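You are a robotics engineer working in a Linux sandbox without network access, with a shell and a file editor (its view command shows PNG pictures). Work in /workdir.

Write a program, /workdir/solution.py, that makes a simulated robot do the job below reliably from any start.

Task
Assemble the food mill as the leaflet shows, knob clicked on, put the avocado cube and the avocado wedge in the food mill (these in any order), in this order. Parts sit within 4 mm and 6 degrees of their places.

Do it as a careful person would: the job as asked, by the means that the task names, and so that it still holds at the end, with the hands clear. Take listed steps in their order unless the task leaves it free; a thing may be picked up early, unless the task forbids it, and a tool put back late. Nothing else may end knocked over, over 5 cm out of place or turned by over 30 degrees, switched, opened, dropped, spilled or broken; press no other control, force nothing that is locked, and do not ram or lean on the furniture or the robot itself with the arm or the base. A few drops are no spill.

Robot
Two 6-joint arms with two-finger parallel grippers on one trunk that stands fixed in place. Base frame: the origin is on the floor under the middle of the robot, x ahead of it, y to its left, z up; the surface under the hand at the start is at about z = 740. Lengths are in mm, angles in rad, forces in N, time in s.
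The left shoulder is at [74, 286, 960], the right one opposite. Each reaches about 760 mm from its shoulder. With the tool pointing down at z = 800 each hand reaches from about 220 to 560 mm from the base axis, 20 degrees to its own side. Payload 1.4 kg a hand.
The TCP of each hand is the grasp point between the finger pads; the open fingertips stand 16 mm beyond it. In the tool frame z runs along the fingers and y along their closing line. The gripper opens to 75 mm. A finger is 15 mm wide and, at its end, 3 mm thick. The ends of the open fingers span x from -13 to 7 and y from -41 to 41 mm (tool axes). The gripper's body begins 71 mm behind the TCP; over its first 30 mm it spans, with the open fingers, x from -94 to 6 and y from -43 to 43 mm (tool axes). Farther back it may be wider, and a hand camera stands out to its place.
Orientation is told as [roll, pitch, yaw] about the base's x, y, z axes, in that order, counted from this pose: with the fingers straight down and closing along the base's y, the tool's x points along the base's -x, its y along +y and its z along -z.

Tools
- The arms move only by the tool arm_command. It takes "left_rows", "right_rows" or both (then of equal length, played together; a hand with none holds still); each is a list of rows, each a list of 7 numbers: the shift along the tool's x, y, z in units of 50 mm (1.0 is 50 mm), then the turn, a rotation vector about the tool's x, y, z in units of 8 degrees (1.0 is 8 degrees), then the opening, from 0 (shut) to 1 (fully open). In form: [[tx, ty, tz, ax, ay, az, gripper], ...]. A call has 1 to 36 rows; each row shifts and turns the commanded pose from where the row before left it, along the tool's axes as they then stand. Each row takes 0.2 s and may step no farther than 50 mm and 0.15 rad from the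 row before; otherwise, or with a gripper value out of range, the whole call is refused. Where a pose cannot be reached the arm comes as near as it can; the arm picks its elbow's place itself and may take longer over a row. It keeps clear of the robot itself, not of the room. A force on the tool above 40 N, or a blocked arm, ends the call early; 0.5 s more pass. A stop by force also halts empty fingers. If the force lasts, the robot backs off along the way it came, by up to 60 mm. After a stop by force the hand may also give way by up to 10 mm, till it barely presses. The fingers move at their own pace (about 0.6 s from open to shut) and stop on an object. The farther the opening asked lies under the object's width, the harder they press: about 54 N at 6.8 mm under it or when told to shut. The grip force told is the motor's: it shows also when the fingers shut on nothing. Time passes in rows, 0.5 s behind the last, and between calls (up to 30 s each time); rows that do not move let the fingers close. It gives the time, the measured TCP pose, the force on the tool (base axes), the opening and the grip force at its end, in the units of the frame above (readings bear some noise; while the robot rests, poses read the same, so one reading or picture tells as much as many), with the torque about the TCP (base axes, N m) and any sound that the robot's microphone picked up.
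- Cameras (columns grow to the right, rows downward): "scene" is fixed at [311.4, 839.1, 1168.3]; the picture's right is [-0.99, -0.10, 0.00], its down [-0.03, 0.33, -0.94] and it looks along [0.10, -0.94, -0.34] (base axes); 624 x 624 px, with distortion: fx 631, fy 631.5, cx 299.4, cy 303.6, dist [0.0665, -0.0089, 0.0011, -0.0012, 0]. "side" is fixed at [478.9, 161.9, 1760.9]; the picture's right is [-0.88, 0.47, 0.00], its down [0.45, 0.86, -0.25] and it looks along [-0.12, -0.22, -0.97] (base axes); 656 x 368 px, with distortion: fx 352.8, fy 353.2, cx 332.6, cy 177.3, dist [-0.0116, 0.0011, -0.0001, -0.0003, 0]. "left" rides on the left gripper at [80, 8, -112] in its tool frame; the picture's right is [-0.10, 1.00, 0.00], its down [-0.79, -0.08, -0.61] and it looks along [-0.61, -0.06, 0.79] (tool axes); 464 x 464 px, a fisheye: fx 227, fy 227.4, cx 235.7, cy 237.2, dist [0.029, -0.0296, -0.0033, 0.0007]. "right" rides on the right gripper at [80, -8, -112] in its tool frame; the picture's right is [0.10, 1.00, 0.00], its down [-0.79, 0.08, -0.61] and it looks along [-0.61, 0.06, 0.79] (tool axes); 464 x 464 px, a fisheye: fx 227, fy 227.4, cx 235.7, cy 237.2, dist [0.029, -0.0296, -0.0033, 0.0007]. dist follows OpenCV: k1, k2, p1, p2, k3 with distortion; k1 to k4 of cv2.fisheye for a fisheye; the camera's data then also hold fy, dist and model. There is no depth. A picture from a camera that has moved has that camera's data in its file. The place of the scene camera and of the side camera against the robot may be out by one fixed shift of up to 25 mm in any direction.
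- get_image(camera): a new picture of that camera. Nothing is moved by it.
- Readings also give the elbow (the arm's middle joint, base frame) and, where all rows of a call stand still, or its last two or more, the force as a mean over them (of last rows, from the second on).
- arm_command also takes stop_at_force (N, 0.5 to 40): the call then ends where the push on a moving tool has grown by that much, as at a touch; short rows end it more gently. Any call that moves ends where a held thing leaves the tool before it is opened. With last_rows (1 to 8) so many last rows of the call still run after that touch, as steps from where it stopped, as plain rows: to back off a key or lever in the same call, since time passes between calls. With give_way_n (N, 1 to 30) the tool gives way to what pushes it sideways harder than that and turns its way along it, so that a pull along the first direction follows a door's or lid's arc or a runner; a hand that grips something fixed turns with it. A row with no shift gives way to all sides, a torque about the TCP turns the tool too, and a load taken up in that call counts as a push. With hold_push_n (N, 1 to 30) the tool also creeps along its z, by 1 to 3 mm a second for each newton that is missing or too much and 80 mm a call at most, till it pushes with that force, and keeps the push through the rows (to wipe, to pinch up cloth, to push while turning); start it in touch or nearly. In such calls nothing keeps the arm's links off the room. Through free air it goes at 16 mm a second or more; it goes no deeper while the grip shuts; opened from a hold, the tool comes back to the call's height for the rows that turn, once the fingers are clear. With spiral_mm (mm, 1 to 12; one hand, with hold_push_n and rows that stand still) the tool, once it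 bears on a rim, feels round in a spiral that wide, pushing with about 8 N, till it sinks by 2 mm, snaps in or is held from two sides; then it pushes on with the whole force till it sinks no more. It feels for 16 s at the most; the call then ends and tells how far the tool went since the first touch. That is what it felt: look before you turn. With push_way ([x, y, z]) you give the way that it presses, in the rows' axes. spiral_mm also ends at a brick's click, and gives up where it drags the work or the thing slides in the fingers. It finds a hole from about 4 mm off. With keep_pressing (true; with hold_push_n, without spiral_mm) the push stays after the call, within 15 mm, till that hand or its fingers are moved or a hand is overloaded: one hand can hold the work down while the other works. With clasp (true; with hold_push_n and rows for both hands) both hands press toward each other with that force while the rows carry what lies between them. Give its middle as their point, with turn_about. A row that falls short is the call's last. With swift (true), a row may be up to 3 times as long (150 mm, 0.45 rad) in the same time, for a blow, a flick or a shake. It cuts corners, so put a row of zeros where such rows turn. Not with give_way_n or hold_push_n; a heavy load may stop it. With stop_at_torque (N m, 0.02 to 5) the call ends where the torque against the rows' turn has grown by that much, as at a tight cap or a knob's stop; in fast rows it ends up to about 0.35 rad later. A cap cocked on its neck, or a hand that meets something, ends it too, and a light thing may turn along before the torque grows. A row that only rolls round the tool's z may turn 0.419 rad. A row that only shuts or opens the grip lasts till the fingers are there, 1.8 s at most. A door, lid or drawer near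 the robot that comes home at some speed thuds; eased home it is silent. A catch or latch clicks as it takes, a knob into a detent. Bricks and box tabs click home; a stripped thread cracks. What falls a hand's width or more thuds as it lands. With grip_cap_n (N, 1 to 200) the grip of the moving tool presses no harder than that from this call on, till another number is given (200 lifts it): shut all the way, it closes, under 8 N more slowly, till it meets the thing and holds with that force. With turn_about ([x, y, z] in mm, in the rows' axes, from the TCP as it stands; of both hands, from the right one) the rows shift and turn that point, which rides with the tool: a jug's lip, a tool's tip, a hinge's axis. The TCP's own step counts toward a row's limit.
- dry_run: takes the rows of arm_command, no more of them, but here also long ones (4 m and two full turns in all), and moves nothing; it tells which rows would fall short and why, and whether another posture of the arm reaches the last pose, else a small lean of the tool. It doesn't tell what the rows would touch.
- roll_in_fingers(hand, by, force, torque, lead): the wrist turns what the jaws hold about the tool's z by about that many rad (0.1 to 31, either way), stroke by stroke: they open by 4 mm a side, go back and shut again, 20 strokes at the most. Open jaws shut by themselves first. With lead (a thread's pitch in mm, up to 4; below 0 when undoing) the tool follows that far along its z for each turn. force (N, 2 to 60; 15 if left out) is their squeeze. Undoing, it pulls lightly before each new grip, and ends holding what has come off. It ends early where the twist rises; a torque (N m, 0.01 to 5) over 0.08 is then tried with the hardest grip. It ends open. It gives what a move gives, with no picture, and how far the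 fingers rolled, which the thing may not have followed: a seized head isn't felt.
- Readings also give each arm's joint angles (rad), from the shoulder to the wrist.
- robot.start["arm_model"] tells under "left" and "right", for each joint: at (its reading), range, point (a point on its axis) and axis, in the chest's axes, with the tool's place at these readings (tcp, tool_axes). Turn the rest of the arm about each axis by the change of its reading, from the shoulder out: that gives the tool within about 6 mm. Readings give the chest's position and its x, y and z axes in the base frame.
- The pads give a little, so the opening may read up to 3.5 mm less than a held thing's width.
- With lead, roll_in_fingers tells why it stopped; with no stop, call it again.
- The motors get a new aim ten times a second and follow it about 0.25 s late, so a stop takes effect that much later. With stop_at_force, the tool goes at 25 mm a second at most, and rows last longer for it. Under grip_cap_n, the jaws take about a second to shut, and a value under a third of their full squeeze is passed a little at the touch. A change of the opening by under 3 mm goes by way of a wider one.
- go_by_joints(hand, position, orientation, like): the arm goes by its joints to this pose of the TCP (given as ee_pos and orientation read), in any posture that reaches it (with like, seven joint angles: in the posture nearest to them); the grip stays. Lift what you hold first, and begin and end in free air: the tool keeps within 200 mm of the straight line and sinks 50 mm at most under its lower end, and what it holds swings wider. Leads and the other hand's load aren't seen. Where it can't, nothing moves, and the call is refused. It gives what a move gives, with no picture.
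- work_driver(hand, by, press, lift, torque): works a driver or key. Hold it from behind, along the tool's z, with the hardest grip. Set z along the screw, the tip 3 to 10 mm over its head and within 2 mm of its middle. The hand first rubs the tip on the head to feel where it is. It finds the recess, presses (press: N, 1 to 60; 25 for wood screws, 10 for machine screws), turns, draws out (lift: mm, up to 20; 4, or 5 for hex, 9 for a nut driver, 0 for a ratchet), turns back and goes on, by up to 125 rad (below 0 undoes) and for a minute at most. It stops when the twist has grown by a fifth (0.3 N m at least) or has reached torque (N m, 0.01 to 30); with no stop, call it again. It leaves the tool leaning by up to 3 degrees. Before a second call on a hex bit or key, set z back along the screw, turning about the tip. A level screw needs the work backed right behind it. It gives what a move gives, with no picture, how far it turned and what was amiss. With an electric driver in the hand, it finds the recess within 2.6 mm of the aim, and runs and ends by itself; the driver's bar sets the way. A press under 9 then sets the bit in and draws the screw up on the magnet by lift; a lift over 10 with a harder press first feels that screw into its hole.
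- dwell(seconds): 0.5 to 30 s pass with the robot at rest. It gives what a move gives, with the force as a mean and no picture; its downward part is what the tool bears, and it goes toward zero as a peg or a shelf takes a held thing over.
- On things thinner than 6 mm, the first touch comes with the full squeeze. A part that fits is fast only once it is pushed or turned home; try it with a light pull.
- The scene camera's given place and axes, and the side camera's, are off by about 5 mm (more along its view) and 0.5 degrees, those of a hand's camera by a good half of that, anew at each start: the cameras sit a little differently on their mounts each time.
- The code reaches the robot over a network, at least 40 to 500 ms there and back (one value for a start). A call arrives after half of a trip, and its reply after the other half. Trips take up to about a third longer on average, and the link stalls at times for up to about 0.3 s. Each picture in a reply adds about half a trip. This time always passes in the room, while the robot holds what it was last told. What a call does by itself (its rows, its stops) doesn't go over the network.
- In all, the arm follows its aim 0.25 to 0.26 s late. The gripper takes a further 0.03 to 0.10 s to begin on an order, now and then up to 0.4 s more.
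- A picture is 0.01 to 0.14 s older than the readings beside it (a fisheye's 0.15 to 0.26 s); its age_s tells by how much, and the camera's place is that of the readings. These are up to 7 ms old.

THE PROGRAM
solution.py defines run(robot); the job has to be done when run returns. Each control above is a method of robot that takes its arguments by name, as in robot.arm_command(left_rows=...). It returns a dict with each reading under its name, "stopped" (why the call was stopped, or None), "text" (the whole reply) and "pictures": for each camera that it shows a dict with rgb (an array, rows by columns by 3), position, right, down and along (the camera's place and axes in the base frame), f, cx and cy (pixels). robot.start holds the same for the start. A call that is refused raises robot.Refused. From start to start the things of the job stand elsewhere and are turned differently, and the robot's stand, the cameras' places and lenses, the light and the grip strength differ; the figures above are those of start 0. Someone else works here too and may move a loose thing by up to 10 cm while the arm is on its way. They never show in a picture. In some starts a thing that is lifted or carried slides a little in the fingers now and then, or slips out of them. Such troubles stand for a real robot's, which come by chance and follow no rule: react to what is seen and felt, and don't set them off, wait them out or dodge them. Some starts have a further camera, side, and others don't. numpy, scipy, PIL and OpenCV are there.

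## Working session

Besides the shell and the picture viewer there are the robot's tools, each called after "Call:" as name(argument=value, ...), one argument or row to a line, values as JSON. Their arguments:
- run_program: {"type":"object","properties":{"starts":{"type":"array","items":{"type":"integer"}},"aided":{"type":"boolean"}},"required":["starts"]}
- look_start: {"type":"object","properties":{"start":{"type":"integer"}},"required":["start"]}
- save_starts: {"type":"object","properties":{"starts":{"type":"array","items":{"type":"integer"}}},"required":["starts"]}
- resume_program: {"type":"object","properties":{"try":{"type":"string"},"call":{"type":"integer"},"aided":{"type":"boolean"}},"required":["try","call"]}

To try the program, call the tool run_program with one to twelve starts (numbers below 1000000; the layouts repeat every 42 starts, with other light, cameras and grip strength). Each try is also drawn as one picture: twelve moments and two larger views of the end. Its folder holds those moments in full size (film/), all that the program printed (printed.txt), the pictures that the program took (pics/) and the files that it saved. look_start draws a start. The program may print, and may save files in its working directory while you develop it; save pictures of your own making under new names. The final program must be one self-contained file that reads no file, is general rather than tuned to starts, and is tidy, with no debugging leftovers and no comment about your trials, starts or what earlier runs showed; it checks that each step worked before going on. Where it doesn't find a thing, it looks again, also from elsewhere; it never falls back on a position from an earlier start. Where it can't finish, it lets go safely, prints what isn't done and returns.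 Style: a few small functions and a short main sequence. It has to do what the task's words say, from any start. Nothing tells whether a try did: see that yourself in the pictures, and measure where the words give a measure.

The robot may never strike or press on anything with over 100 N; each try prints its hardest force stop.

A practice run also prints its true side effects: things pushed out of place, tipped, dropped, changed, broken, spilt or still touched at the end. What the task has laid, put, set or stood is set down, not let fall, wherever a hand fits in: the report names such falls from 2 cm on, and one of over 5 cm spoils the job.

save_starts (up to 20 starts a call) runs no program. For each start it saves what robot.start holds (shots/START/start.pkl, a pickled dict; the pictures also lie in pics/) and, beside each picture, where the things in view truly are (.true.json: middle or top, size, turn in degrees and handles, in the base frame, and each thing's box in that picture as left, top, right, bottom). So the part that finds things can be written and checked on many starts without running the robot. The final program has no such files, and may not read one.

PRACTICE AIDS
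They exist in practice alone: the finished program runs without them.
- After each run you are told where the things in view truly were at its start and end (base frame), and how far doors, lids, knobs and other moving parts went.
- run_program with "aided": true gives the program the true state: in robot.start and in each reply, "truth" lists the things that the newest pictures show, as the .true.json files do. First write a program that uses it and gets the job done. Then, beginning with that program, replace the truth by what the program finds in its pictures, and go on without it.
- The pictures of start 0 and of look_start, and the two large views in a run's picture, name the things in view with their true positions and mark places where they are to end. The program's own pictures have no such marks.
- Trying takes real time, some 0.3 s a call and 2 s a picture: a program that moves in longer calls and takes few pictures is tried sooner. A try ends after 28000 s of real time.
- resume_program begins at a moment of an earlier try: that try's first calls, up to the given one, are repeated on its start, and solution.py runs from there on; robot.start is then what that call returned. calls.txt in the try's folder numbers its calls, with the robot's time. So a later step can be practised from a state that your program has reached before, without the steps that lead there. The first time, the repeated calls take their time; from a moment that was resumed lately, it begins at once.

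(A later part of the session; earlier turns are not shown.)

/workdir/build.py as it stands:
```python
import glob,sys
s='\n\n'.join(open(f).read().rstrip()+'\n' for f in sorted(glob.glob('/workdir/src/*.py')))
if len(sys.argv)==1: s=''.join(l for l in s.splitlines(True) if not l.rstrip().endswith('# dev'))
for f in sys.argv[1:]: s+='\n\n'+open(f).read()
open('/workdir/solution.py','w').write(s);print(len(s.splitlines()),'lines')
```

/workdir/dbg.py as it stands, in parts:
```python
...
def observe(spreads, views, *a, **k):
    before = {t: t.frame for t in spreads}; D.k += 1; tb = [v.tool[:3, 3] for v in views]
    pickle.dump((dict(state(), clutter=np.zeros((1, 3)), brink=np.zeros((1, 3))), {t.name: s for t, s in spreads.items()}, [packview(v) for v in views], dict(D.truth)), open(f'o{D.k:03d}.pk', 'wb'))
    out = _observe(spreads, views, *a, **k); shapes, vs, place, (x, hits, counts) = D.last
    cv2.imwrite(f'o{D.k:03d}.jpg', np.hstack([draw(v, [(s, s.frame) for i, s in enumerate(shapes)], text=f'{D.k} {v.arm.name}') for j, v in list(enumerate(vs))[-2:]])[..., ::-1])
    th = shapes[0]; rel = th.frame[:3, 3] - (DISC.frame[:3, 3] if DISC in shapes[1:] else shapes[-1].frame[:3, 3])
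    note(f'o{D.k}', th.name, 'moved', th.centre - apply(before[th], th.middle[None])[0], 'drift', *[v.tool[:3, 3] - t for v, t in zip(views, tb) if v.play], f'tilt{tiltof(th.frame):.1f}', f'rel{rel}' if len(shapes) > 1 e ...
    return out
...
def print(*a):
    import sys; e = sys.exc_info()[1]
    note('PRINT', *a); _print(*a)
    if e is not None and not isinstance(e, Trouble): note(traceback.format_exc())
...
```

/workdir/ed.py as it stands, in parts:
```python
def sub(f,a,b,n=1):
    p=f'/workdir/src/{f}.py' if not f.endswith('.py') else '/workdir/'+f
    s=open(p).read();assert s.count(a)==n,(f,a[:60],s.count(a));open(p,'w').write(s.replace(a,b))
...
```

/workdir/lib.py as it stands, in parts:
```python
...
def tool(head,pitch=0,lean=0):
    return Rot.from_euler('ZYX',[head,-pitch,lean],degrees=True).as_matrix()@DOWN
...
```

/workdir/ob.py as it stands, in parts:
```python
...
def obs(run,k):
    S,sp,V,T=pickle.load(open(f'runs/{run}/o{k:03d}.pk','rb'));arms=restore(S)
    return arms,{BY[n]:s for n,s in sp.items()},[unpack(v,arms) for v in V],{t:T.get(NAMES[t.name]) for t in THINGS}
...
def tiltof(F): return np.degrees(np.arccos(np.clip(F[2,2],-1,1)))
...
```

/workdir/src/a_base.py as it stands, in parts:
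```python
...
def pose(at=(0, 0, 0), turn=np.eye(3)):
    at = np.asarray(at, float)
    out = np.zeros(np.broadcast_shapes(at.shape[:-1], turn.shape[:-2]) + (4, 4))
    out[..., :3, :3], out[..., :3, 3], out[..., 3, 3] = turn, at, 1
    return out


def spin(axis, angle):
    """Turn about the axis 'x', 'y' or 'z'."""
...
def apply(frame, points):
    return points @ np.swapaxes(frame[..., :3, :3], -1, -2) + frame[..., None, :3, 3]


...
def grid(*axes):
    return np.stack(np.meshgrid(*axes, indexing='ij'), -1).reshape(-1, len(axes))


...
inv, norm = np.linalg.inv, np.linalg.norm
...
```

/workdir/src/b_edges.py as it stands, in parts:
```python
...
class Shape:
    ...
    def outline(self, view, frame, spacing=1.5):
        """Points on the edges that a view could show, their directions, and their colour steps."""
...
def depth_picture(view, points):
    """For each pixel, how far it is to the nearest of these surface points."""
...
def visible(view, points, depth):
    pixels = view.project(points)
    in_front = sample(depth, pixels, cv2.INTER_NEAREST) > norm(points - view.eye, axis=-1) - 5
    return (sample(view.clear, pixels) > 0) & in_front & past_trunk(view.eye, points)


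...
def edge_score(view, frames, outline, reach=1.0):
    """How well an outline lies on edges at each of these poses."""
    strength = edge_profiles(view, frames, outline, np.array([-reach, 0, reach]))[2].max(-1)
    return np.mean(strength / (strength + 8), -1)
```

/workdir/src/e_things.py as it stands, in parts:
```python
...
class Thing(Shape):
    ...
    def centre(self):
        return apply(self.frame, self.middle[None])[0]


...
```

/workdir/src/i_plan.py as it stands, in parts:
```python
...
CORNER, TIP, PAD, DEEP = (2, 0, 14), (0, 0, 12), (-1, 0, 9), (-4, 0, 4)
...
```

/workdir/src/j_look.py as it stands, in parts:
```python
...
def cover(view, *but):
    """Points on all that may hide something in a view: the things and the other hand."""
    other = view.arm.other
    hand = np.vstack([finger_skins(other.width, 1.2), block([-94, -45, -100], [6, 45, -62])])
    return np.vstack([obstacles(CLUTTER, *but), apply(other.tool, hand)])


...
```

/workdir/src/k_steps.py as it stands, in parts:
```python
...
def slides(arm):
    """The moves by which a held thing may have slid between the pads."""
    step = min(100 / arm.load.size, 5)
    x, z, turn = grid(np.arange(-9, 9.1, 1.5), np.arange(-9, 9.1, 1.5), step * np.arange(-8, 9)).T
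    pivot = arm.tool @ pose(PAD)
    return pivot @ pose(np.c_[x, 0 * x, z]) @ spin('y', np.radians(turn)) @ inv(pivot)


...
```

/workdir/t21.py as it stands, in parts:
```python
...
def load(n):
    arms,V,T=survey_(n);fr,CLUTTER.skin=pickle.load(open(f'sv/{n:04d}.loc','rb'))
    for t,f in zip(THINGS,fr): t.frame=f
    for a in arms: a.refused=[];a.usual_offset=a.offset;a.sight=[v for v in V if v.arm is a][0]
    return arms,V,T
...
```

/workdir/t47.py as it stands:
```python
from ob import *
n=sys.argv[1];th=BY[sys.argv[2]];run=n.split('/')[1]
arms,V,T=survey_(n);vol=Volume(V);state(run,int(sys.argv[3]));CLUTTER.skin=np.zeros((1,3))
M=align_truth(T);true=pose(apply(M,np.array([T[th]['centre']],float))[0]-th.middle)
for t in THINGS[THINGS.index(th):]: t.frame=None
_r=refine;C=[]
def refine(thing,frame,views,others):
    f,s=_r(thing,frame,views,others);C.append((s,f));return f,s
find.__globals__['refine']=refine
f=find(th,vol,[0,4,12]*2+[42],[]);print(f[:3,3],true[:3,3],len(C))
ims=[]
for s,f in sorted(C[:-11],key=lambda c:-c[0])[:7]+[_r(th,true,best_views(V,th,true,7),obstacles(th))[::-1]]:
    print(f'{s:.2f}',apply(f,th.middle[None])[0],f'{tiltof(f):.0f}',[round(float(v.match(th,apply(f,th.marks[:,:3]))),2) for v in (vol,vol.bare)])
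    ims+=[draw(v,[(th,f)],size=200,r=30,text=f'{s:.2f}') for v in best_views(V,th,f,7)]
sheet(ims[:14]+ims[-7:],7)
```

```bash
cd /workdir; cat src/h_arm.py src/i_plan.py
```

```text
# ---------------------------------------------------------------- the arms

EASY = np.array([[-1.2, -0.9, 1.1, -0.9, 1.1, -0.9], [1.8, 1.4, 2.5, 1.1, 2.04, 0.9]])
HARD = np.array([[-2.0, -1.4, 0.5, -1.4, 0.3, -1.95], [2.6, 1.9, 2.9, 1.38, 2.84, 1.95]])
STIFFNESS = np.array([80e3, 80e3, 80e3, 10e3, 10e3, 10e3])  # N mm / rad
CAMERA = np.array([80.0, 0.0, -112.0])
HAND_BALLS = np.array([[x, side * y, z, radius] for side in (1, -1) for x, y, z, radius in [  # as the robot guards itself
    (-2, 32, 3, 12), (-3, 51, -57, 12), (-20, 29, -45, 33), (-77, 44, -65, 18), (85, 8, -119, 11), (-60, 0, -162, 18)]])
ARM_RADII = np.r_[[45] * 6, 65, 65, HAND_BALLS[:, 3] + 12]


def slide(start, end, shares):
    """Poses on the straight way between two poses."""
    return start @ nudge(np.outer(shares, six(inv(start) @ end)))


def gap(a, b):
    """How far two poses are apart: mm and degrees."""
    way = six(inv(a) @ b)
    return norm(way[..., :3], axis=-1), norm(way[..., 3:], axis=-1)


def trunk_gap(tools):
    """How far a hand stays from the trunk's platform and from the shoulders that stand on it."""
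    x, y, z = np.moveaxis(apply(tools, HAND_BALLS[:, :3]), -1, 0)
    platform = np.hypot(np.maximum(x - PLATFORM_EDGE[0], 0), np.maximum(z - PLATFORM_EDGE[2], 0))
    return np.min(np.minimum(platform, np.hypot(x - 27, np.abs(y) - 300) - 96) - HAND_BALLS[:, 3], -1)


def arm_balls(side, tools):
    """The middles of the balls that fill the forearm, the wrist and the hand."""
    elbow, end = (frame[:, :3, 3] for frame in links(side, inverse(side, tools))[1:3])
    return np.hstack([np.linspace(elbow, end, 6, axis=1), apply(tools, np.vstack([-HAND, 66 * UP - HAND, HAND_BALLS[:, :3]]))])


def arm_gap(side, tools, others):
    """How far an arm at each of its poses stays from the other arm at any of that one's."""
    apart = norm(arm_balls(side, tools)[:, :, None, None] - arm_balls(-side, others), axis=-1)
    return (apart - ARM_RADII[:, None, None] - ARM_RADII).min((1, 2, 3))


class Arm:
    """Its true joint angles are the readings q plus offset; aim is the pose that it was last told.
    load is the thing in its fingers, and hold that thing's pose in the tool's frame;
    refused are the poses that the robot would not take it to."""

    def __init__(self, robot, name):
        self.robot, self.name, self.side = robot, name, 1 if name == 'right' else -1
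        self.offset = self.usual_offset = np.zeros(6)
        self.opening, self.load, self.hold, self.other, self.heard, self.refused = 75.0, None, None, None, '', []
        self.read(robot.start)
        self.aim = forward(self.side, self.q)
        self.mount = self.stated = inv(self.aim) @ picture_frame(robot.start['pictures'][name])

    def read(self, reply):
        turn = Rotation.from_euler('xyz', reply[self.name + '_orientation']).as_matrix()
        self.q = inverse(self.side, pose(reply[self.name + '_ee_pos'], turn) @ spin('y', np.pi))
        self.width, self.reply = reply[self.name + '_width'], reply
        self.heard += str(reply.get('heard', ''))
        self.correct(self.offset)

    def correct(self, offset):
        self.offset, self.tool = offset, forward(self.side, self.q + offset)
        if self.load:
            self.load.frame = self.tool @ self.hold

    def strain(self, tools):
        """A cost that grows toward the joints' limits and the robot's own body; inf beyond them."""
        q = inverse(self.side, tools)
        near = (20 - trunk_gap(forward(self.side, q - self.offset))[..., None]) / 18
        over = np.concatenate([((q[..., None, :] - EASY) / (HARD - EASY)).max(-2), near], -1)
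        for refused in self.refused:
            over[norm((tools - refused) * [100, 100, 100, 1], axis=(-2, -1)) < 35] = 1
        return np.where((over < 1).all(-1), 2 * np.sum(np.maximum(over, 0) ** 2, -1) + 0.4 * (q[..., 1] - 0.4) ** 2, np.inf)

    def rows(self, aims):
        steps = six(inv(np.array([self.aim, *aims[:-1]])) @ aims) / [50, 50, 50, 8, 8, 8]
        return {self.name + '_rows': [[*step, self.opening / 75] for step in steps.tolist()]}

    def can_follow(self, aims):
        return 'short' not in self.robot.dry_run(**self.rows(aims[::-(len(aims) // 36 + 1)][::-1]))['text']

    def send(self, aims, **how):
        for first in range(0, len(aims), 36):
            self.read(self.robot.arm_command(**self.rows(aims[first:first + 36]), **how))
            self.aim = aims[first:first + 36][-1]
            if self.reply['stopped'] or 'out of reach' in self.reply['text']:
                self.aim = forward(self.side, self.q)
                raise Trouble(f"the {self.name} arm stopped: {self.reply['stopped'] or 'out of reach'}")

    def shift(self, target):
        """Straight to a pose, allowing for the sag that the arm has now; gives how far above it the hand stays."""
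        end = target @ inv(self.tool) @ self.aim
        count = int(max(np.divide(gap(self.aim, end), [8, 4]))) + 1
        self.send(slide(self.aim, end, np.minimum(np.arange(1, count + 3) / count, 1)))
        return self.tool[2, 3] - target[2, 3]

    def push(self, forces):
        """Bear harder on what the hand touches, by each of these forces in turn."""
        tips = forward(self.side, self.q + np.vstack([np.zeros(6), 1e-4 * np.eye(6)]))[:, :3, 3]
        torques = np.asarray(forces) @ (1e4 * (tips[1:] - tips[0])).T
        self.send(forward(self.side, inverse(self.side, self.aim) + torques / STIFFNESS))

    def set_fingers(self, opening, force=200):
        self.opening = opening
        self.send(np.array([self.aim] * 6), grip_cap_n=force)

    def joints(self, tools):
        path = inverse(self.side, tools)
        if np.isnan(path).any():
            raise Trouble(f'the {self.name} arm does not reach that far')
        return path

    def swing(self, path, step):
        """The aims along a path of true joint angles."""
        path = np.vstack([np.linspace(a, b, 8, endpoint=False) for a, b in zip(path, path[1:])] + [path[-1]])
        tools = forward(self.side, path)
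        run = np.r_[0, np.cumsum(np.max(np.divide(gap(tools[:-1], tools[1:]), [[step], [6.5]]), 0))]
        marks = np.linspace(0, run[-1], int(run[-1]) + 2)
        return forward(self.side, np.stack([np.interp(marks, run, column) for column in path.T], -1) - self.offset)

    def route(self, target):
        """The aims that lead straight up, over everything in an arch, and straight down to a pose."""
        self.correct(self.usual_offset)
        body, ceiling = hand_skin(max(self.width, self.opening))[::2], Relief(obstacles(self.load), [26])
        body = np.vstack([body, apply(self.hold, self.load.skin[::len(self.load.skin) // 300 + 1])]) if self.load else body
        room = 22 + (self.load.size / 4 if self.load else 0)  # a load sags

        def free(tools):
            lowest = (tools[..., 2, :3] @ body.T).min(-1) + tools[..., 2, 3]
            return (ceiling.headroom(tools, body)[..., 0] > room) & (lowest > TABLE + (45 if self.load else 120)) & (trunk_gap(tools) > 15)

        ends = []
        for end in (self.tool, target):
            column = lifted(end, np.arange(0, 200, 5.0))
            last = (free(column[:-1]) | np.isnan(inverse(self.side, column[1:])).any(1) | (np.arange(39) == 38)
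                    | (np.isinf(self.strain(column[1:])) & np.isfinite(self.strain(column[:-1])))).argmax()
            ends.append(self.joints(column[np.r_[0, :last + 1]]))
        line, raises = np.linspace(ends[0][-1], ends[1][-1], 30), np.outer(np.arange(0, 0.7, 0.025), [0, -1, 0, 0, 0, 0])
        need = free(forward(self.side, line[:, None] + raises)).argmax(1)
        need = np.minimum(np.maximum.accumulate(need), np.maximum.accumulate(need[::-1])[::-1])
        arch = line + raises[1] * ndimage.uniform_filter1d(ndimage.maximum_filter1d(need, 5).astype(float), 5)[:, None]
        legs = [(np.vstack([ends[0], arch[:1]]), 15), (arch, 25 if self.load else 35), (np.vstack([arch[-1:], ends[1][::-1]]), 15)]
        aims = np.vstack([self.swing(*leg)[1:] for leg in legs])
        return np.vstack([slide(self.aim, aims[0], [0.33, 0.67]), aims, aims[[-1, -1]]])

    def travel(self, target):
        self.send(self.route(target))

    def approach(self, target, height):
        """Travel to a height over a pose, unless the robot would not go all the way down to it."""
        aims = self.route(lifted(target, height))
        if self.can_follow(np.vstack([aims, self.swing(self.joints(lifted(target, [height, height / 2, 0])), 15)])):
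            self.send(aims)
            return True
        self.refused.append(target)
        return False

    def park(self):
        self.travel(pointing([290, -400 * self.side, 1000], -0.3 * self.side, 0.25))
        if not self.load:
            self.set_fingers(75)

    def restart(self):
        """Park after anything may have happened, and tell the arm its pose anew."""
        self.read(self.robot.dwell(seconds=1))
        self.load = self.load if self.width > 3 else None
        self.park()
        turn = Rotation.from_matrix((self.aim @ spin('y', np.pi))[:3, :3]).as_euler('xyz')
        self.read(self.robot.go_by_joints(hand=self.name, position=self.aim[:3, 3].tolist(), orientation=turn.tolist(),
                                          like=self.reply[self.name + '_joint angles']))

    def look(self, play=0.0):
        view = View(self.robot.get_image(camera=self.name)['pictures'][self.name], self, play)
        mask_hands(view, (view.tool, self.width))
        self.q = view.q
        self.correct(self.offset)
        return view
# ---------------------------------------------------------------- choosing grips and poses

def grips(spots, pads, headings=(0,), pitches=np.r_[-40:70:5, 70:150:10]):
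    """Tool poses in a thing's frame that bring one of the pads (tool frame) to one of its spots."""
    heading, pitch, i, j = grid(headings, pitches, range(len(spots)), range(len(pads))).T
    return pointing(np.array(spots)[i], np.radians(heading), np.radians(pitch)) @ pose(-np.array(pads)[j])


def end_grips(thing, pads):
    """Tool poses that take a round thing by its two ends."""
    return pose(thing.middle) @ spin('x', np.pi / 2) @ grips([(0, 0, 0)], pads, [0], [50, 70, 90, 110, 130])


def chunk_grips(spots, headings, cost):
    """Groups of grips on a piece of avocado; they cost more the farther they are turned from these headings."""
    return [(cost + skew ** 2 / 300, grips(spots, [PAD], np.unique(np.add.outer(headings, [-skew, skew])), range(-40, 65, 10)))
            for skew in (0, 15, 30)]


class Step:
    """A thing's groups of grips, each with a cost; the opening before, and the widths and force of, a good grip; how far the
    fingers must rise to clear it; what it sits on in the mill and how high; and from what height over its seat on it must be
    within a tolerance of its way in. doubt is the cost of each grip for each arm; it grows as grips are tried."""

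    def __init__(self, thing, groups, opening, widths, force, clear, base=None, seat=0, entry=RIM, tolerance=3):
        self.thing, self.opening, self.widths, self.force, self.clear = thing, opening, widths, force, clear
        self.base, self.seat, self.entry, self.tolerance, self.goal, self.done = base, seat, entry, tolerance, None, False
        self.poses = np.vstack([poses for _, poses in groups])
        self.doubt = np.tile(np.concatenate([np.full(len(poses), cost, float) for cost, poses in groups]), (2, 1))


CORNER, TIP, PAD, DEEP = (2, 0, 14), (0, 0, 12), (-1, 0, 9), (-4, 0, 4)
SPARE = 12  # by so much the fingers open to let go
AROUND = range(0, 360, 10)
STEPS = [
    Step(HOPPER, [(0, grips([(102, 0, 60)], [DEEP], [0, 180]))], 37, (17, 26), 200, 22, BASIN, 37.5, 12, 3),
    Step(DISC, [(0, grips([(0, 0, 96)], [DEEP])), (0, grips([(0, 0, 72)], [PAD], pitches=range(50, 150, 10)))],
         21, (4, 10), 200, 25, HOPPER, SEAT + 1, 15, 2),
    Step(PADDLE, [(0, grips([(0, 0, 44), (0, 0, 54)], [DEEP], AROUND)), (4, grips([(48.6, 0, 84)], [TIP], AROUND))],
         32, (14, 22), 200, 55, DISC, 5, POST_TOP - 5, 1.2),
    Step(SPRING, [(0, grips([(0, 0, 16.5)], [TIP])), (1, grips([(0, 0, 15)], [CORNER])), (2, end_grips(SPRING, [TIP, CORNER]))],
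         30, (12.4, 22), 20, 18, DISC, 5 + TUBE_TOP, POST_TOP - 5 - TUBE_TOP, 1.5),
    Step(KNOB, [(0, grips([(0, 0, 12)], [PAD, TIP])), (1, grips([(0, 0, 7)], [PAD, TIP], pitches=range(100, 270, 5))),
                (1, end_grips(KNOB, [PAD, TIP, CORNER]))], 37, (15, 26), 200, 18, DISC, 94, POST_TOP - 94, 1.4),
    Step(WEDGE, chunk_grips([(0, 0, 13)], [0, 180], 0)[:2] + chunk_grips([(0, -6, 16), (0, 6, 16)], [90, 270], 3), 60, (12, 50), 12, 22),
    Step(CUBE, chunk_grips([(0, 0, 16)], [0, 90, 180, 270], 0), 46, (12, 38), 12, 22)]


def hold_costs(arms, step, poses, frames, rise, more=np.zeros((0, 3))):
    """For each pose of a thing, each arm and each grip: how awkward it is to hold it there and to go straight up by rise.
    more are points that will be in the way besides what is there now."""
    tools, hand = frames[:, None] @ poses, hand_skin(step.opening)
    _, firsts, tilts = np.unique(np.round(frames[:, 2, :3], 3) + 0, axis=0, return_index=True, return_inverse=True)
    own = np.array([Relief(apply(frames[i], step.thing.skin), (2, 4.5)).crowding(tools[i], hand) for i in firsts])
    own = np.minimum(own, 15) if any(arm.load for arm in arms) and len(poses) <= len(step.thing.twins) else own
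    blind = ~past_trunk(apply(tools, CAMERA[None])[..., 0, :], tools[..., :3, 3] - 20 * UP)
    own = own[tilts.ravel()] + 4 * tools[..., 2, 1] ** 2 + 0.5 * tools[..., 2, 2] + 0.5 + 3 * blind
    cost, alive = np.full(own.shape + (len(arms),), np.inf), np.isfinite(own)
    cost[alive] = np.stack([np.maximum(arm.strain(tools[alive]), arm.strain(lifted(tools[alive], rise))) for arm in arms], -1)
    alive = np.isfinite(cost).any(-1)
    cost[alive] += (own[alive] + Relief(np.vstack([obstacles(step.thing), more])).crowding(tools[alive], hand))[:, None]
    return cost.swapaxes(1, 2)


def next_step():
    return next(step for step in STEPS if not step.done)


def shut_in(arms, step):
    """Whether the finished mill will be in the way of the good grips on a thing."""
    frames, mill = step.thing.frame @ step.thing.twins, apply(BASIN.frame, lathe((76, 106), (58, 106), (58, 145), (0, 155)))
    if norm(step.thing.centre - BASIN.centre) > 220:
        return False
    now, later = (hold_costs(arms, step, step.poses, frames, 60, more).min() for more in (mill[:0], mill))
    return later > max(now + 3, 9)


def seat(step, yaw):
    """A part's pose in the mill: upright, under its way in."""
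    return pose(apply(step.base.frame, (step.seat + step.entry) * UP[None])[0] - step.entry * UP) @ spin('z', yaw)


def hooked(goal, tilt=15, back=6):
    """The hopper's pose with its handle raised by tilt, so that only its far side dips into the basin, and drawn back."""
    return goal @ about([-72, 0, 36], nudge([back, 0, 0, 0, -tilt, 0]))


def seat_goals(arms, step, poses):
    """A part's poses in the mill, and the cost of holding it there for each pose, arm and grip."""
    goals = seat(step, np.radians(np.arange(0, 360, 10)))
    costs = hold_costs(arms, step, poses, goals, step.entry + 40)
    if step.thing is HOPPER:  # its handle must not overhang what is still to be fetched
        waiting = cKDTree(skins(later.thing for later in STEPS[1:])[:, :2])
        costs += hold_costs(arms, step, poses, hooked(goals), 25) / 2 + 5 * rising(waiting.query(apply(goals, np.array([[135, 0, 0]]))[:, :, :2])[0], 130, 20)[..., None]
    return goals, costs


def avocado_goals(arms, step, poses):
    """The same for a piece of avocado that is as low in the hopper as it and the hand can go. One grip stands for all."""
    world, grip, rng = Relief(obstacles(step.thing), [1.5, 4.5, 7.5]), poses[len(poses) // 100], np.random.default_rng(0)
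    low, high = np.array([[-np.pi, 20, -np.pi, -0.5, -0.4], [np.pi, 42, np.pi, 1.0, 0.4]])
    goals, costs = np.tile(np.eye(4), (2, 1, 1)), np.full((2, 2, len(poses)), np.inf)
    for side, arm in enumerate(arms):
        hand, draws = hand_skin(SPARE + (arm.width if arm.load else 24)), rng.uniform(low, high, (6000, 5))
        for spread in (0.06, 0.04, 0.02, 0.01, 0):
            around, out, heading, pitch, lean = draws.T
            spots = DISC.frame[:3, 3] + out[:, None] * spin('z', around)[:, :3, 0]
            tools = pointing(spots, heading, pitch) @ spin('x', lean) @ pose(-np.array(PAD))
            cost = np.maximum(arm.strain(lifted(tools, 30)), arm.strain(lifted(tools, 140)))
            draws, tools, cost = (each[np.argsort(cost)[:max(np.sum(cost < 4), 1)]] for each in (draws, tools, cost))
            needs = [1, -6, -15] - np.minimum(world.headroom(tools @ inv(grip), step.thing.skin[::3]), world.headroom(tools, hand) - 2)
            height = needs[:, :2].max(1)
            cost += (height - 30) / 5 + 1.5 * (needs[:, 2] > height)
            draws = (draws[np.argsort(cost)[:20], None] + rng.normal(0, spread * (high - low), (20, 30, 5))).reshape(-1, 5)
        best = cost.argmin()
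        goals[side], costs[side, side] = lifted(tools[best], height[best]) @ inv(grip), cost[best] if height[best] < 62 else np.inf
    return goals, costs


def resting_poses(thing):
    """Poses in which a thing can be let go on the way, at the roomiest spot of each stretch of the counter, and how it settles."""
    spots = grid(np.arange(270, 530, 15), np.arange(-260, 260, 13), [TABLE]).reshape(-1, 5, 8, 3).swapaxes(0, 1).reshape(5, -1, 3)
    room = np.minimum(cKDTree(obstacles(thing)[::3, :2]).query(spots[..., :2])[0], cKDTree(CLUTTER.brink).query(spots)[0] - 30)
    spots = spots[range(5), room.argmax(1)][room.max(1) > min(thing.size + 8, room.max() - 1)]
    *tilts, roll = np.radians(thing.rests).T
    turns = (ROUND[::2, None, None] @ spin('y', np.transpose(tilts)) @ spin('z', roll)[:, None]).reshape(-1, 2, 4, 4)
    points = apply(turns, thing.skin[::3])
    under = np.concatenate([points.mean(-2)[..., :2], points[..., 2:].min(-2)], -1)
    return (pose(spots[:, None, None] - under) @ turns).reshape(-1, 2, 4, 4)


def detour(arms, step, poses, start, goal_costs):
    """Cost, arm, grip and resting poses of the best move after which a thing can be gripped anew."""
    firsts, seconds = np.argsort(start.min(0))[:120], np.isfinite(goal_costs).any((0, 1))
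    rests = resting_poses(step.thing)
    costs = start[:, firsts] + hold_costs(arms, step, poses[firsts], rests[:, 0], 60) + gap(rests[:, 0], rests[:, 1])[1][:, None, None] / 10
    best = np.argsort(costs.min((1, 2)))[:300]
    rests, costs = rests[best], costs[best]
    twins = rests[:, 1, None] @ step.thing.twins[::18 if step.thing.rests is END_OR_SIDE else 2]
    onward = hold_costs(arms, step, step.poses[seconds], twins.reshape(-1, 4, 4), 60) + (goal_costs.min(0) + step.doubt)[:, seconds]
    costs += onward.reshape(len(rests), 1, -1).min(-1, keepdims=True, initial=30) + (5 if step.base else 12)
    rest, side, grip = np.unravel_index(costs.argmin(), costs.shape)
    return costs.min(), side, firsts[grip], rests[rest]


def plan(arms, step, poses, start):
    """For these grips and their cost at the start: the best arm and grip, and the thing's pose in the mill or its resting poses."""
    find_goals = seat_goals if step.base else avocado_goals
    if step is next_step():
        goals, costs = find_goals(arms, step, poses)
        goal, side, grip = np.unravel_index((start + costs).argmin(), costs.shape)
        options = [((start + costs).min(), side, grip, goals[[goal]])]
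        if options[0][0] > 7:
            options.append(detour(arms, step, poses, start, costs if poses is step.poses else find_goals(arms, step, step.poses)[1]))
    else:
        options = [detour(arms, step, poses, start, 0 * step.doubt[None])]
    cost, *choice = min(options, key=lambda option: option[0])
    if np.isinf(cost):
        raise Trouble(f'no grip brings the {step.thing.name} to its place')
    plan.cost = cost  # dev
    return choice


def choose_grip(arms, step):
    frames = step.thing.frame @ step.thing.twins
    start = hold_costs(arms, step, step.poses, frames, 60) + step.doubt
    side, grip, _ = plan(arms, step, step.poses, start.min(0))
    step.thing.frame = frames[start[:, side, grip].argmin()]
    return arms[side], step.poses[grip]


def choose_goal(arms, arm, step):
    holds = arm.hold @ step.thing.twins
    start = np.array([[0 if each is arm else np.inf] * len(holds) for each in arms])
    _, twin, goals = plan(arms, step, inv(holds), start)
    arm.hold = holds[twin]
    return goals


def viewpoints(arm, spot, tools):
    """Poses from which an arm sees a spot over the mill from the side, while the other hand is at these poses:
    the best, and then ones that leave more and more room between the arms."""
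    draws = np.random.default_rng(0).uniform([-np.pi, 0.3, 180, -1.7, -0.05, -0.7], [np.pi, 0.9, 320, 1.7, 0.5, 0.7], (30000, 6))
    bearing, slope, distance, roll, up, across = draws.T
    views = (pointing(spot, bearing, np.pi / 2 - slope) @ pose(-np.outer(distance, UP)) @ spin('z', roll)
             @ spin('x', across) @ spin('y', -up) @ pose(-CAMERA))
    crosswise = np.abs(np.sin(bearing - azimuth(spot - apply(tools[0], CAMERA[None])[0])))
    sights = np.vstack([apply(BASIN.frame, ring(78, 95, 12)), spot + ring(15, 0, 6), spot + ring(15, 25, 6)])
    hidden = 1 - sample(arm.sight.clear, arm.sight.project(apply(arm.sight.tool @ inv(views), sights))).mean(1)
    cost = arm.strain(views) + distance / 50 + 6 * (1 - crosswise) + 4 * np.abs(slope - 0.5) + 20 * hidden
    order = np.argsort(cost)[:min(2500, np.isfinite(cost).sum())]
    views, cost, hand = views[order], cost[order], hand_skin(arm.opening)[::5]
    room = arm_gap(arm.side, views, tools)
    cost += 20 * rising(room, 35, -5) + 30 * rising(Relief(obstacles(), [20]).headroom(views, hand)[:, 0], 40, 10)
    needed = 0
    for i in np.argsort(cost)[:np.sum(cost < 22)]:
        if room[i] > needed:
            needed = room[i] + 3
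            yield views[i]


def overhead(arm, spot):
    """The easiest pose from which an arm looks down on a spot."""
    heading, pitch, back, height = grid(np.radians(np.arange(0, 360, 15)), np.arange(-0.3, 0.7, 0.1), range(0, 210, 20), range(1000, 1120, 20)).T
    eyes = np.outer(height, UP) + spot * [1, 1, 0] - back[:, None] * spin('z', heading)[:, :3, 0]
    tools = pointing(eyes, heading, pitch) @ pose(-CAMERA)
    slant = np.arctan2(back, height - spot[2])
    cost = arm.strain(tools) + 8 * slant + 20 * rising(pitch - slant, 0, 0.4) + 20 * rising(tools[:, 2, 3], 960, 920)
    return tools[cost.argmin()]
```

```bash
cd /workdir; export OMP_NUM_THREADS=1 OPENBLAS_NUM_THREADS=1; for d in runs/029* runs/03[0-4]*; do [ -f $d/log.txt ] && grep -A1 -E 'best_move (spring|knob|avocado).* [1-9][0-9]*deg' $d/log.txt | grep -v '^--' | sed -E "s#^#$(basename $d) #" | cut -c1-230; done | head -70
```

```text
029_start27 [207 480s]   best_move spring [0.3 0.2 0.7] 5deg
029_start27 [207 480s] o30 spring moved [-0.  -0.   0.2] drift [ 0.3  0.2 -0.3] [-0.3  0.5  0.7] tilt5.2 rel[ -3.4  -0.3 145.3] spr0.75(37)/0.56(33) pad0.53(274)/0.53(192) T[541. -27. 935.] y51 t1
030_start38 [264 551s]   best_move spring [-1.9 -1.1  0.9] 5deg
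030_start38 [264 551s] o33 spring moved [0.6 0.  0.6] drift [ 0.5 -0.1  0.2] [ 0.4 -0.6 -0.1] tilt5.0 rel[ -3.1  -4.3 145.9] spr0.64(47)/0.42(39) pad0.32(260)/0.37(171) T[521. -93. 936.] y26 t0
030_start7 [339 839s]   best_move spring [-0.   0.   1.3] 5deg
030_start7 [339 839s] o30 spring moved [-0.7 -0.8  0.7] drift [-0.8 -0.9  1.1] [-1.9  0.2  1.1] tilt5.2 rel[ -0.2  -7.  147. ] spr0.66(43)/0.28(46) pad0.46(276)/0.53(239) T[528.  94. 938.] y17 t3
032_start49 [235 486s]   best_move spring [-0.6 -0.5  1.8] 5deg
032_start49 [235 486s] o34 spring moved [0.2 1.4 0.2] drift [-0.1  1.2  0.5] [-0.1 -1.5  2.1] tilt5.3 rel[  0.   -4.4 146.7] spr0.56(33)/0.35(43) pad0.37(286)/0.38(225) T[529.  99. 938.] y19 t1
032_start7 [244 506s]   best_move spring [0.  0.  1.3] 5deg
032_start7 [244 506s] o36 spring moved [-0.4 -0.4  1.4] drift [-0.6 -0.4  1.2] [-1.5  0.3  0.7] tilt5.1 rel[  0.7  -3.9 148.7] spr0.60(42)/0.28(45) pad0.48(276)/0.52(231) T[529.  99. 940.] y20 t1
032_start7 [296 595s]   best_move knob [1.5 1.3 0.1] 5deg
032_start7 [296 595s] o46 knob moved [-0.5  0.4  0.5] drift [-1.3 -0.1  1.7] [-1.2  0.6  0.5] tilt5.6 rel[ -2.7   1.8 143.7] kno0.81(40)/0.44(44) spr0.38(54)/0.31(51) T[525. 104. 935.] y-147 t1
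034_start14 [231 452s]   best_move spring [0.8 1.4 2.1] 5deg
034_start14 [231 452s] o33 spring moved [-0.3 -0.2  1.1] drift [0.1 0.3 0.5] [-0.1 -0.4  2.4] tilt5.5 rel[ -0.6  -5.4 145. ] spr0.42(31)/0.31(45) pad0.51(259)/0.42(228) T[470. -24. 936.] y-53 t1
034_start14 [246 468s]   best_move spring [0.3 0.5 1. ] 5deg
034_start14 [246 468s] o37 spring moved [0.1 0.8 0.4] drift [-0.4 -0.   1.1] [-0.6 -1.2  0.6] tilt7.5 rel[ -2.9  -5.7 127.9] spr0.58(31)/0.25(45) pad0.44(259)/0.49(229) T[466. -26. 919.] y-54 t2
034_start20 [223 441s]   best_move spring [-1.7 -0.   1.3] 5deg
034_start20 [223 441s] o31 spring moved [-0.8 -0.8  0.8] drift [ 0.2 -0.8 -0.4] [ 0.4 -0.6 -0.1] tilt5.5 rel[ -0.5  -1.9 143.8] spr0.66(41)/0.58(35) pad0.54(250)/0.54(190) T[441. -82. 935.] y-1 t0
```

```bash
cd /workdir; export OMP_NUM_THREADS=1 OPENBLAS_NUM_THREADS=1; timeout 500 python3 t47.py runs/034_start19/survey135.pk spring 135 2>&1 | tail -12
```

```text
[245.53 -58.43 739.26] [246.45 -57.48 740.  ] 47
0.53 [245.68 -58.18 749.71] 0 [0.49, 0.52]
0.51 [245.71 -58.18 749.87] 0 [0.51, 0.53]
0.50 [243.96 -54.56 752.29] 90 [0.39, 0.41]
0.49 [243.92 -54.34 751.75] 90 [0.37, 0.4]
0.49 [243.84 -54.72 752.09] 90 [0.38, 0.4]
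0.48 [243.94 -54.65 752.04] 90 [0.36, 0.38]
0.47 [244.87 -58.12 749.66] 0 [0.48, 0.5]
0.52 [245.57 -58.41 749.33] 0 [0.51, 0.54]
```

```bash
cd /workdir; for d in runs/02[5-9]* runs/03[0-4]*; do [ -f $d/log.txt ] && grep -E ' o[0-9]+ (spring|knob) moved.* rel.* t([4-9]|[1-7][0-9]|1[0-6][0-9])$' $d/log.txt | sed -E "s#^#$(basename $d) #" | sed -E 's/drift.*tilt/tilt/' | cut -c1-200; done | head -60; echo; for d in runs/029* runs/03[0-4]*; do [ -f $d/log.txt ] && grep -hE 'best_move (hopper|disc|paddle|spring|knob|avocado)' $d/log.txt | python3 -c "
import sys,re
for l in sys.stdin:
    m=re.search(r'best_move (.*) \[(.*)\] (\d+)deg',l); v=[float(x) for x in m[2].split()]
    if max(map(abs,v))>4.5 or int(m[3])>5: print('$(basename $d)',l.strip())
"; done | head -60
```

```text
028_start0 [228 473s] o32 spring moved [-0.5  1.3  0.3] tilt0.3 rel[  1.5   0.1 116.9] spr0.93(24)/0.13(27) pad0.51(112)/0.72(214) T[428.  -2. 916.] y71 t4
028_start0 [232 477s] o33 spring moved [-0.6 -0.9 -0.2] tilt0.2 rel[  2.3  -0.1 111.2] spr0.98(24)/0.24(24) pad0.59(124)/0.73(215) T[430.  -1. 910.] y71 t4
028_start0 [240 489s] o35 spring moved [-1.  -0.3  0.3] tilt2.1 rel[ -2.1   1.2 135. ] spr0.74(24)/0.09(26) pad0.59(115)/0.69(214) T[425.   0. 930.] y72 t6
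028_start0 [244 496s] o36 spring moved [-0.2 -0.9  0.3] tilt0.3 rel[  2.5  -0.2 123.4] spr0.98(23)/0.38(20) pad0.53(123)/0.67(214) T[430.  -1. 918.] y71 t4
028_start0 [248 500s] o37 spring moved [ 0.9 -1.3 -0.7] tilt0.2 rel[  3.4   0.1 109.9] spr0.97(24)/0.36(23) pad0.56(135)/0.68(215) T[431.  -1. 905.] y71 t4
028_start0 [253 509s] o38 spring moved [-0.9  1.7  0.2] tilt0.2 rel[  1.2   2.2 122.1] spr0.98(24)/0.14(25) pad0.59(110)/0.68(215) T[429.   1. 917.] y72 t4
028_start0 [257 515s] o39 spring moved [ 1.2 -0.4  0. ] tilt0.1 rel[  2.5   1.6 109.4] spr0.84(24)/0.31(26) pad0.64(122)/0.70(215) T[429.   0. 905.] y72 t4
028_start0 [265 525s] o41 spring moved [-0.9 -0.1  0.4] tilt1.6 rel[ -1.6   4.5 129.3] spr0.82(24)/0.63(24) pad0.55(125)/0.67(217) T[427.   3. 924.] y72 t6
028_start0 [269 531s] o42 spring moved [-1.2 -0.8 -0.1] tilt0.4 rel[  0.1  -0.3 119.2] spr0.82(24)/0.15(16) pad0.59(118)/0.68(219) T[429.  -1. 915.] y72 t4
028_start0 [273 536s] o43 spring moved [0.3 0.4 0.1] tilt0.2 rel[  3.1   0.8 110. ] spr0.74(24)/0.33(23) pad0.65(129)/0.66(218) T[431.   1. 904.] y72 t4
028_start0 [278 543s] o44 spring moved [ 1.  -2.2  0.1] tilt0.3 rel[  2.7   0.5 120.9] spr0.82(24)/0.13(24) pad0.50(126)/0.66(218) T[431.   0. 914.] y72 t4
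028_start0 [282 548s] o45 spring moved [-0.5  1.2 -0.3] tilt0.1 rel[  1.7   2.  108.7] spr0.64(24)/0.36(20) pad0.56(121)/0.66(218) T[430.   2. 902.] y72 t4
028_start0 [289 558s] o46 spring moved [0.3 1.2 0.3] tilt0.0 rel[ 2.4  1.9 73.2] spr0.81(24)/0.30(25) pad0.28(154)/0.31(187) T[430.   1. 867.] y72 t4
029_start27 [211 487s] o31 spring moved [-0.9 -0.6 -0.5] tilt0.3 rel[ -0.6  -1.8 118.9] spr0.76(36)/0.50(32) pad0.43(272)/0.52(195) T[544. -29. 909.] y51 t5
029_start27 [215 493s] o32 spring moved [ 0.6 -0.7  0.2] tilt0.7 rel[  0.9  -1.  114.6] spr0.76(37)/0.60(32) pad0.42(268)/0.53(194) T[545. -28. 904.] y51 t6
029_start27 [222 504s] o33 spring moved [ 0.  -1.6 -0.5] tilt0.8 rel[ 0.4 -1.  74.9] spr0.34(31)/0.18(28) pad0.35(183)/0.51(186) T[545. -28. 866.] y51 t5
030_start38 [268 557s] o34 spring moved [0.2 0.5 0. ] tilt0.4 rel[ -2.1  -0.1 125.6] spr0.71(48)/0.60(38) pad0.25(295)/0.38(175) T[521. -89. 915.] y26 t6
030_start38 [272 561s] o35 spring moved [-0.3  0.6 -0.5] tilt0.3 rel[ -2.3  -0.  110. ] spr0.70(48)/0.63(36) pad0.24(266)/0.42(165) T[521. -89. 900.] y26 t5
030_start38 [279 570s] o36 spring moved [ 0.3  0.3 -0.9] tilt0.4 rel[-1.9 -0.1 74.7] spr0.52(43)/0.52(33) pad0.16(228)/0.30(156) T[521. -89. 866.] y26 t5
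032_start49 [239 492s] o35 spring moved [-0.7 -0.2 -0.7] tilt0.3 rel[ -1.8  -1.  119.6] spr0.48(33)/0.58(41) pad0.35(248)/0.39(225) T[527. 102. 911.] y20 t5
032_start49 [243 497s] o36 spring moved [-0.   0.3  0.3] tilt0.0 rel[  0.1   0.4 109.7] spr0.42(33)/0.62(40) pad0.36(251)/0.36(223) T[529. 103. 901.] y19 t5
032_start49 [250 506s] o37 spring moved [ 0.4  0.6 -1.2] tilt0.2 rel[ 0.3  0.8 73.1] spr0.60(35)/0.31(34) pad0.52(140)/0.39(212) T[529. 103. 866.] y19 t5
032_start7 [248 512s] o37 spring moved [-0.8 -0.3 -0.4] tilt0.3 rel[ -1.9  -0.3 118.2] spr0.58(41)/0.44(44) pad0.41(239)/0.50(234) T[526. 102. 910.] y21 t5
032_start7 [252 517s] o38 spring moved [-0.7  1.2  0.8] tilt0.8 rel[ -0.5   2.9 114.4] spr0.44(41)/0.46(44) pad0.40(242)/0.50(234) T[527. 105. 906.] y21 t6
032_start7 [257 523s] o39 spring moved [-0.7  0.7 -0.3] tilt0.6 rel[ -1.1   1.4 124.1] spr0.51(41)/0.51(45) pad0.40(244)/0.49(235) T[527. 103. 915.] y21 t6
032_start7 [261 528s] o40 spring moved [ 0.1  0.  -0.3] tilt0.1 rel[ -0.5   0.1 107.5] spr0.65(41)/0.35(41) pad0.39(237)/0.51(237) T[527. 102. 900.] y21 t6
032_start7 [268 537s] o41 spring moved [ 0.5 -0.9 -0.7] tilt0.2 rel[ 0.2 -0.  73.2] spr0.63(37)/0.26(36) pad0.42(153)/0.41(226) T[528. 102. 866.] y21 t6
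032_start7 [300 601s] o47 knob moved [-0.3 -0.  -0.4] tilt0.3 rel[ -1.   -0.2 119.7] kno0.81(39)/0.31(46) spr0.57(59)/0.30(51) T[527. 102. 912.] y-147 t5
032_start7 [304 606s] o48 knob moved [0.3 0.3 0.3] tilt0.2 rel[ -0.2   0.3 110.4] kno0.82(40)/0.31(43) spr0.62(60)/0.37(51) T[527. 102. 903.] y-147 t5
032_start7 [310 613s] o49 knob moved [ 0.8 -1.1  0.3] tilt0.8 rel[ 1.3  0.8 93.8] kno0.68(39)/0.48(43) spr0.56(56)/0.23(37) T[529. 102. 886.] y-147 t6
032_start7 [344 724s] o50 knob moved [-0.8  0.9  1.5] tilt1.1 rel[ -1.1  -3.9 144.5] kno0.81(40)/0.48(47) spr0.44(55)/0.28(50) T[526.  98. 936.] y-148 t4
032_start7 [348 730s] o51 knob moved [-0.  -0.1 -0.1] tilt0.2 rel[ -0.8   0.3 119. ] kno0.78(40)/0.31(45) spr0.60(59)/0.30(51) T[526. 102. 911.] y-147 t5
032_start7 [352 735s] o52 knob moved [-0.2  0.7 -0.4] tilt0.4 rel[  0.1   2.4 111.7] kno0.78(40)/0.32(46) spr0.52(61)/0.37(51) T[527. 104. 904.] y-147 t5
032_start7 [357 742s] o53 knob moved [-1.3  1.1 -0.1] tilt0.6 rel[ -1.9   0.8 125.5] kno0.80(40)/0.34(49) spr0.50(58)/0.33(52) T[525. 102. 917.] y-147 t5
032_start7 [361 746s] o54 knob moved [0.3 0.  0.4] tilt0.3 rel[  1.3   0.5 111.9] kno0.79(40)/0.33(44) spr0.51(60)/0.39(52) T[528. 102. 904.] y-147 t5
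032_start7 [367 754s] o55 knob moved [ 1.  -0.6  0.5] tilt0.5 rel[ 0.5  0.1 94.1] kno0.60(40)/0.47(43) spr0.52(54)/0.27(37) T[527. 101. 886.] y-147 t5
034_start14 [235 457s] o34 spring moved [-1.3  2.1 -0.1] tilt0.6 rel[ -1.1   1.1 121.7] spr0.30(30)/0.29(55) pad0.39(279)/0.44(227) T[469. -18. 912.] y-53 t5
034_start14 [239 461s] o35 spring moved [-0.2 -0.4 -0.4] tilt0.4 rel[ -0.7  -1.4 106.2] spr0.47(33)/0.56(38) pad0.37(266)/0.44(227) T[469. -21. 898.] y-53 t4
034_start14 [243 465s] o36 spring moved [ 0.3 -0.9  0.3] tilt1.9 rel[  4.7   2.7 105.2] spr0.62(33)/0.50(38) pad0.15(278)/0.11(216) T[475. -17. 897.] y-52 t6
034_start14 [250 474s] o38 spring moved [-1.3  1.6  0.2] tilt0.9 rel[ -0.1   1.4 126.1] spr0.46(31)/0.29(58) pad0.36(266)/0.47(231) T[468. -20. 918.] y-52 t11
034_start14 [254 478s] o39 spring moved [-0.1 -0.5  0. ] tilt0.2 rel[ -0.3  -1.7 108.1] spr0.51(31)/0.27(40) pad0.36(244)/0.48(230) T[468. -23. 900.] y-53 t10
034_start14 [258 482s] o40 spring moved [ 0.6 -0.6  0.9] tilt1.7 rel[  3.9   1.6 104.9] spr0.30(31)/0.39(40) pad0.29(252)/0.19(226) T[472. -20. 896.] y-52 t11
034_start14 [261 485s] o41 spring moved [ 0.  -0.1  0.1] tilt2.1 rel[ -3.9  -7.3 127.2] spr0.65(32)/0.19(45) pad0.38(249)/0.50(231) T[465. -28. 919.] y-53 t8
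034_start14 [265 490s] o42 spring moved [-0.   0.2  0.3] tilt0.9 rel[  1.9   0.6 125.1] spr0.44(31)/0.32(46) pad0.33(267)/0.49(232) T[470. -20. 917.] y-53 t10
034_start14 [269 494s] o43 spring moved [-0.4  0.8  0.2] tilt0.1 rel[  0.2   0.4 108.6] spr0.52(32)/0.33(48) pad0.30(252)/0.51(232) T[469. -21. 901.] y-53 t9
034_start14 [275 501s] o44 spring moved [-0.4  1.3  0.7] tilt1.0 rel[ 1.5  1.6 86.9] spr0.47(32)/0.22(45) pad0.33(216)/0.43(231) T[470. -20. 879.] y-53 t10
034_start14 [307 599s] o45 spring moved [ 0.9  0.4 -0.2] tilt1.1 rel[ -1.7  -2.4 144.4] spr0.45(31)/0.42(39) pad0.45(257)/0.47(245) T[465. -22. 935.] y-102 t9
034_start14 [311 605s] o46 spring moved [-0.1 -0.6  0.7] tilt0.2 rel[ -0.6  -1.9 118.7] spr0.49(31)/0.32(37) pad0.41(245)/0.46(246) T[467. -22. 909.] y-103 t10
034_start14 [315 609s] o47 spring moved [ 0.2  1.1 -1.3] tilt0.0 rel[  0.7   2.1 109. ] spr0.52(32)/0.21(37) pad0.36(246)/0.47(244) T[467. -18. 901.] y-102 t10
034_start14 [320 615s] o48 spring moved [-1.   0.2  0.8] tilt0.1 rel[ -1.5  -0.4 120.3] spr0.51(31)/0.23(36) pad0.45(248)/0.47(251) T[466. -21. 911.] y-103 t10
034_start14 [324 619s] o49 spring moved [-0.6  0.5 -0.8] tilt0.3 rel[ -1.   -0.3 108.5] spr0.54(32)/0.15(36) pad0.39(242)/0.46(254) T[466. -21. 900.] y-103 t10
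034_start14 [331 626s] o50 spring moved [-1.5 -1.5  2. ] tilt1.4 rel[ 1.   0.2 83.1] spr0.50(30)/0.37(30) pad0.40(172)/0.15(249) T[470. -19. 874.] y-103 t9
034_start14 [334 631s] o51 spring moved [ 0.1 -1.1  0.6] tilt3.0 rel[ -5.2  -4.7 123.9] spr0.37(30)/0.57(36) pad0.41(243)/0.48(254) T[463. -24. 915.] y-103 t5
034_start14 [338 636s] o52 spring moved [ 0.4 -0.2  0. ] tilt0.7 rel[  1.2  -0.4 124.7] spr0.44(30)/0.62(37) pad0.41(256)/0.46(256) T[469. -20. 915.] y-103 t8
034_start14 [342 640s] o53 spring moved [ 0.7 -1.  -0. ] tilt0.4 rel[ -0.   -2.5 107.6] spr0.55(30)/0.28(33) pad0.35(244)/0.44(256) T[468. -22. 898.] y-103 t7
034_start14 [347 646s] o54 spring moved [-0.3  0.   0. ] tilt0.5 rel[ -0.6  -0.1 122.9] spr0.49(30)/0.51(36) pad0.41(250)/0.46(254) T[468. -20. 914.] y-103 t8
034_start14 [351 650s] o55 spring moved [ 0.3  0.2 -0.2] tilt0.1 rel[  0.5  -0.3 109. ] spr0.45(31)/0.30(35) pad0.40(245)/0.44(252) T[468. -20. 900.] y-103 t7
034_start14 [358 657s] o56 spring moved [-0.8  0.3 -0.7] tilt0.4 rel[-0.7  0.  74.6] spr0.60(33)/0.31(30) pad0.42(152)/0.46(236) T[468. -20. 866.] y-103 t8
034_start15 [310 636s] o41 spring moved [-1.   1.3  0.7] tilt0.7 rel[ -7.2   2.7 140.1] spr0.41(45)/0.60(38) pad0.46(262)/0.52(186) T[474.   6. 930.] y80 t4
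034_start15 [314 642s] o42 spring moved [ 0.1  0.7 -1.1] tilt0.3 rel[  0.9   1.6 117.5] spr0.43(48)/0.51(36) pad0.43(295)/0.50(187) T[482.   5. 907.] y81 t4

029_start23 [248 503s]   best_move spring [-1.   5.5  2.6] 0deg
029_start27 [259 599s]   best_move knob [-7.6  0.6 -0.1] 0deg
030_start28 [425 944s]   best_move knob [-1.7  6.1 -4. ] 0deg
030_start38 [63 158s]   best_move hopper [-0.8  0.8 -5.8] 4deg
030_start7 [290 748s]   best_move paddle [ 0.9 -0.3 -7.4] 0deg
031_start49 [147 435s]   best_move knob [11.1 12.2  9.6] 0deg
031_start7 [47 141s]   best_move knob [10.8 12.5  9.6] 0deg
031_start7 [191 577s]   best_move knob [ 12.8 -13.4  10.2] 0deg
031_start7 [238 720s]   best_move knob [ 13.1 -13.2  10.2] 0deg
031_start7 [285 863s]   best_move knob [ 12.5 -11.9  10.4] 0deg
032_start10 [47 137s]   best_move hopper [  7.1 -10.8   7.6] 0deg
032_start7 [89 228s]   best_move hopper [ 3.8  0.1 -8.5] 7deg
034_start17 [158 357s]   best_move paddle [-1.9 -4.9  1.2] 0deg
034_start19 [91 233s]   best_move disc [-8.2 11.6 -0.8] 0deg
```

```bash
cd /workdir; export OMP_NUM_THREADS=1 OPENBLAS_NUM_THREADS=1; cat > t52.py <<'E'
from ob import *
for run,k in [('029_start27',30),('030_start38',33),('030_start7',30),('032_start49',34),('032_start7',36),('032_start7',46),('034_start14',33),('034_start14',37),('034_start20',31)]:
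    arms,sp,V,T=obs(run,k);arm=next(a for a in arms if a.load);th=arm.load
    pivot=arm.tool@pose(PAD)
    F=[pivot@spin('y',np.radians(a))@inv(pivot)@th.frame for a in (-5,5)];th.frame=min(F,key=tiltof)
    out=[]
    for a in (-20,-15,-10,-5,0,5,10,15,20):
        x,z=grid(np.arange(-9,9.1,1.5),np.arange(-9,9.1,1.5)).T
        moves=pivot@pose(np.c_[x,0*x,z])@spin('y',np.radians(a))@inv(pivot)
        sc=-0.01*2*norm(apply(moves,th.centre[None])[:,0]-th.centre,axis=1)
        for view in V:
            depth=depth_picture(view,cover(view));p,w,e=np.hsplit(th.outline(view,th.frame),3);o=np.hstack([apply(th.frame,p),w@th.frame[:3,:3].T,e]);o=o[visible(view,o[:,:3],depth)]
            if len(o)>10: sc=sc+edge_score(view,moves,o)
        out.append(sc.max()/2)
    print(run,k,th.name,f'{tiltof(th.frame):.1f}',np.round(100*(np.array(out)-out[4]),1))
E
python3 t52.py
```

```text
029_start27 30 spring 0.4 [-7.8 -4.6 -3.7 -2.5  0.   2.1  2.   1.1 -1.8]
030_start38 33 spring 0.2 [-8.1 -7.1 -5.2 -3.5  0.   2.3  2.1  0.7 -2.6]
030_start7 30 spring 0.3 [-7.9 -6.  -4.  -2.8  0.   2.2  2.8  1.6  1.7]
032_start49 34 spring 0.5 [-4.3 -3.1 -1.4 -1.5  0.   2.8  3.   2.7  3.1]
032_start7 36 spring 0.5 [-9.2 -7.3 -5.7 -4.1  0.   2.5  3.7  2.   0.8]
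032_start7 46 knob 0.4 [-21.5 -18.5 -13.   -1.9   0.    3.2   1.3  -8.  -13.3]
034_start14 33 spring 0.6 [-7.3 -7.9 -6.2 -4.6  0.   3.2  4.2  3.6  3.6]
034_start14 37 spring 2.4 [-12.8  -9.2  -7.1  -5.6   0.    1.6   1.4   2.1   3.2]
034_start20 31 spring 0.4 [-4.3 -3.6 -0.7 -0.7  0.   2.4  2.1  2.  -0.4]
```

```bash
cd /workdir; python3 - <<'E'
from ed import *
sub('src/k_steps.py',"    step = min(100 / arm.load.size, 5)\n","    step = 100 / arm.load.size if arm.load.size > 35 else 15  # a small outline shows only large turns\n")
E
cat ed.py; grep -n "step = 100" src/k_steps.py; python3 build.py dbg.py
```

```text
def sub(f,a,b,n=1):
    p=f'/workdir/src/{f}.py' if not f.endswith('.py') else '/workdir/'+f
    s=open(p).read();assert s.count(a)==n,(f,a[:60],s.count(a));open(p,'w').write(s.replace(a,b))
def between(f,a,b,new):
    p=f'/workdir/src/{f}.py' if not f.endswith('.py') else '/workdir/'+f
    s=open(p).read();i=s.index(a);j=s.index(b,i) if b else len(s);open(p,'w').write(s[:i]+new+s[j:])
84:    step = 100 / arm.load.size if arm.load.size > 35 else 15  # a small outline shows only large turns
1815 lines
```

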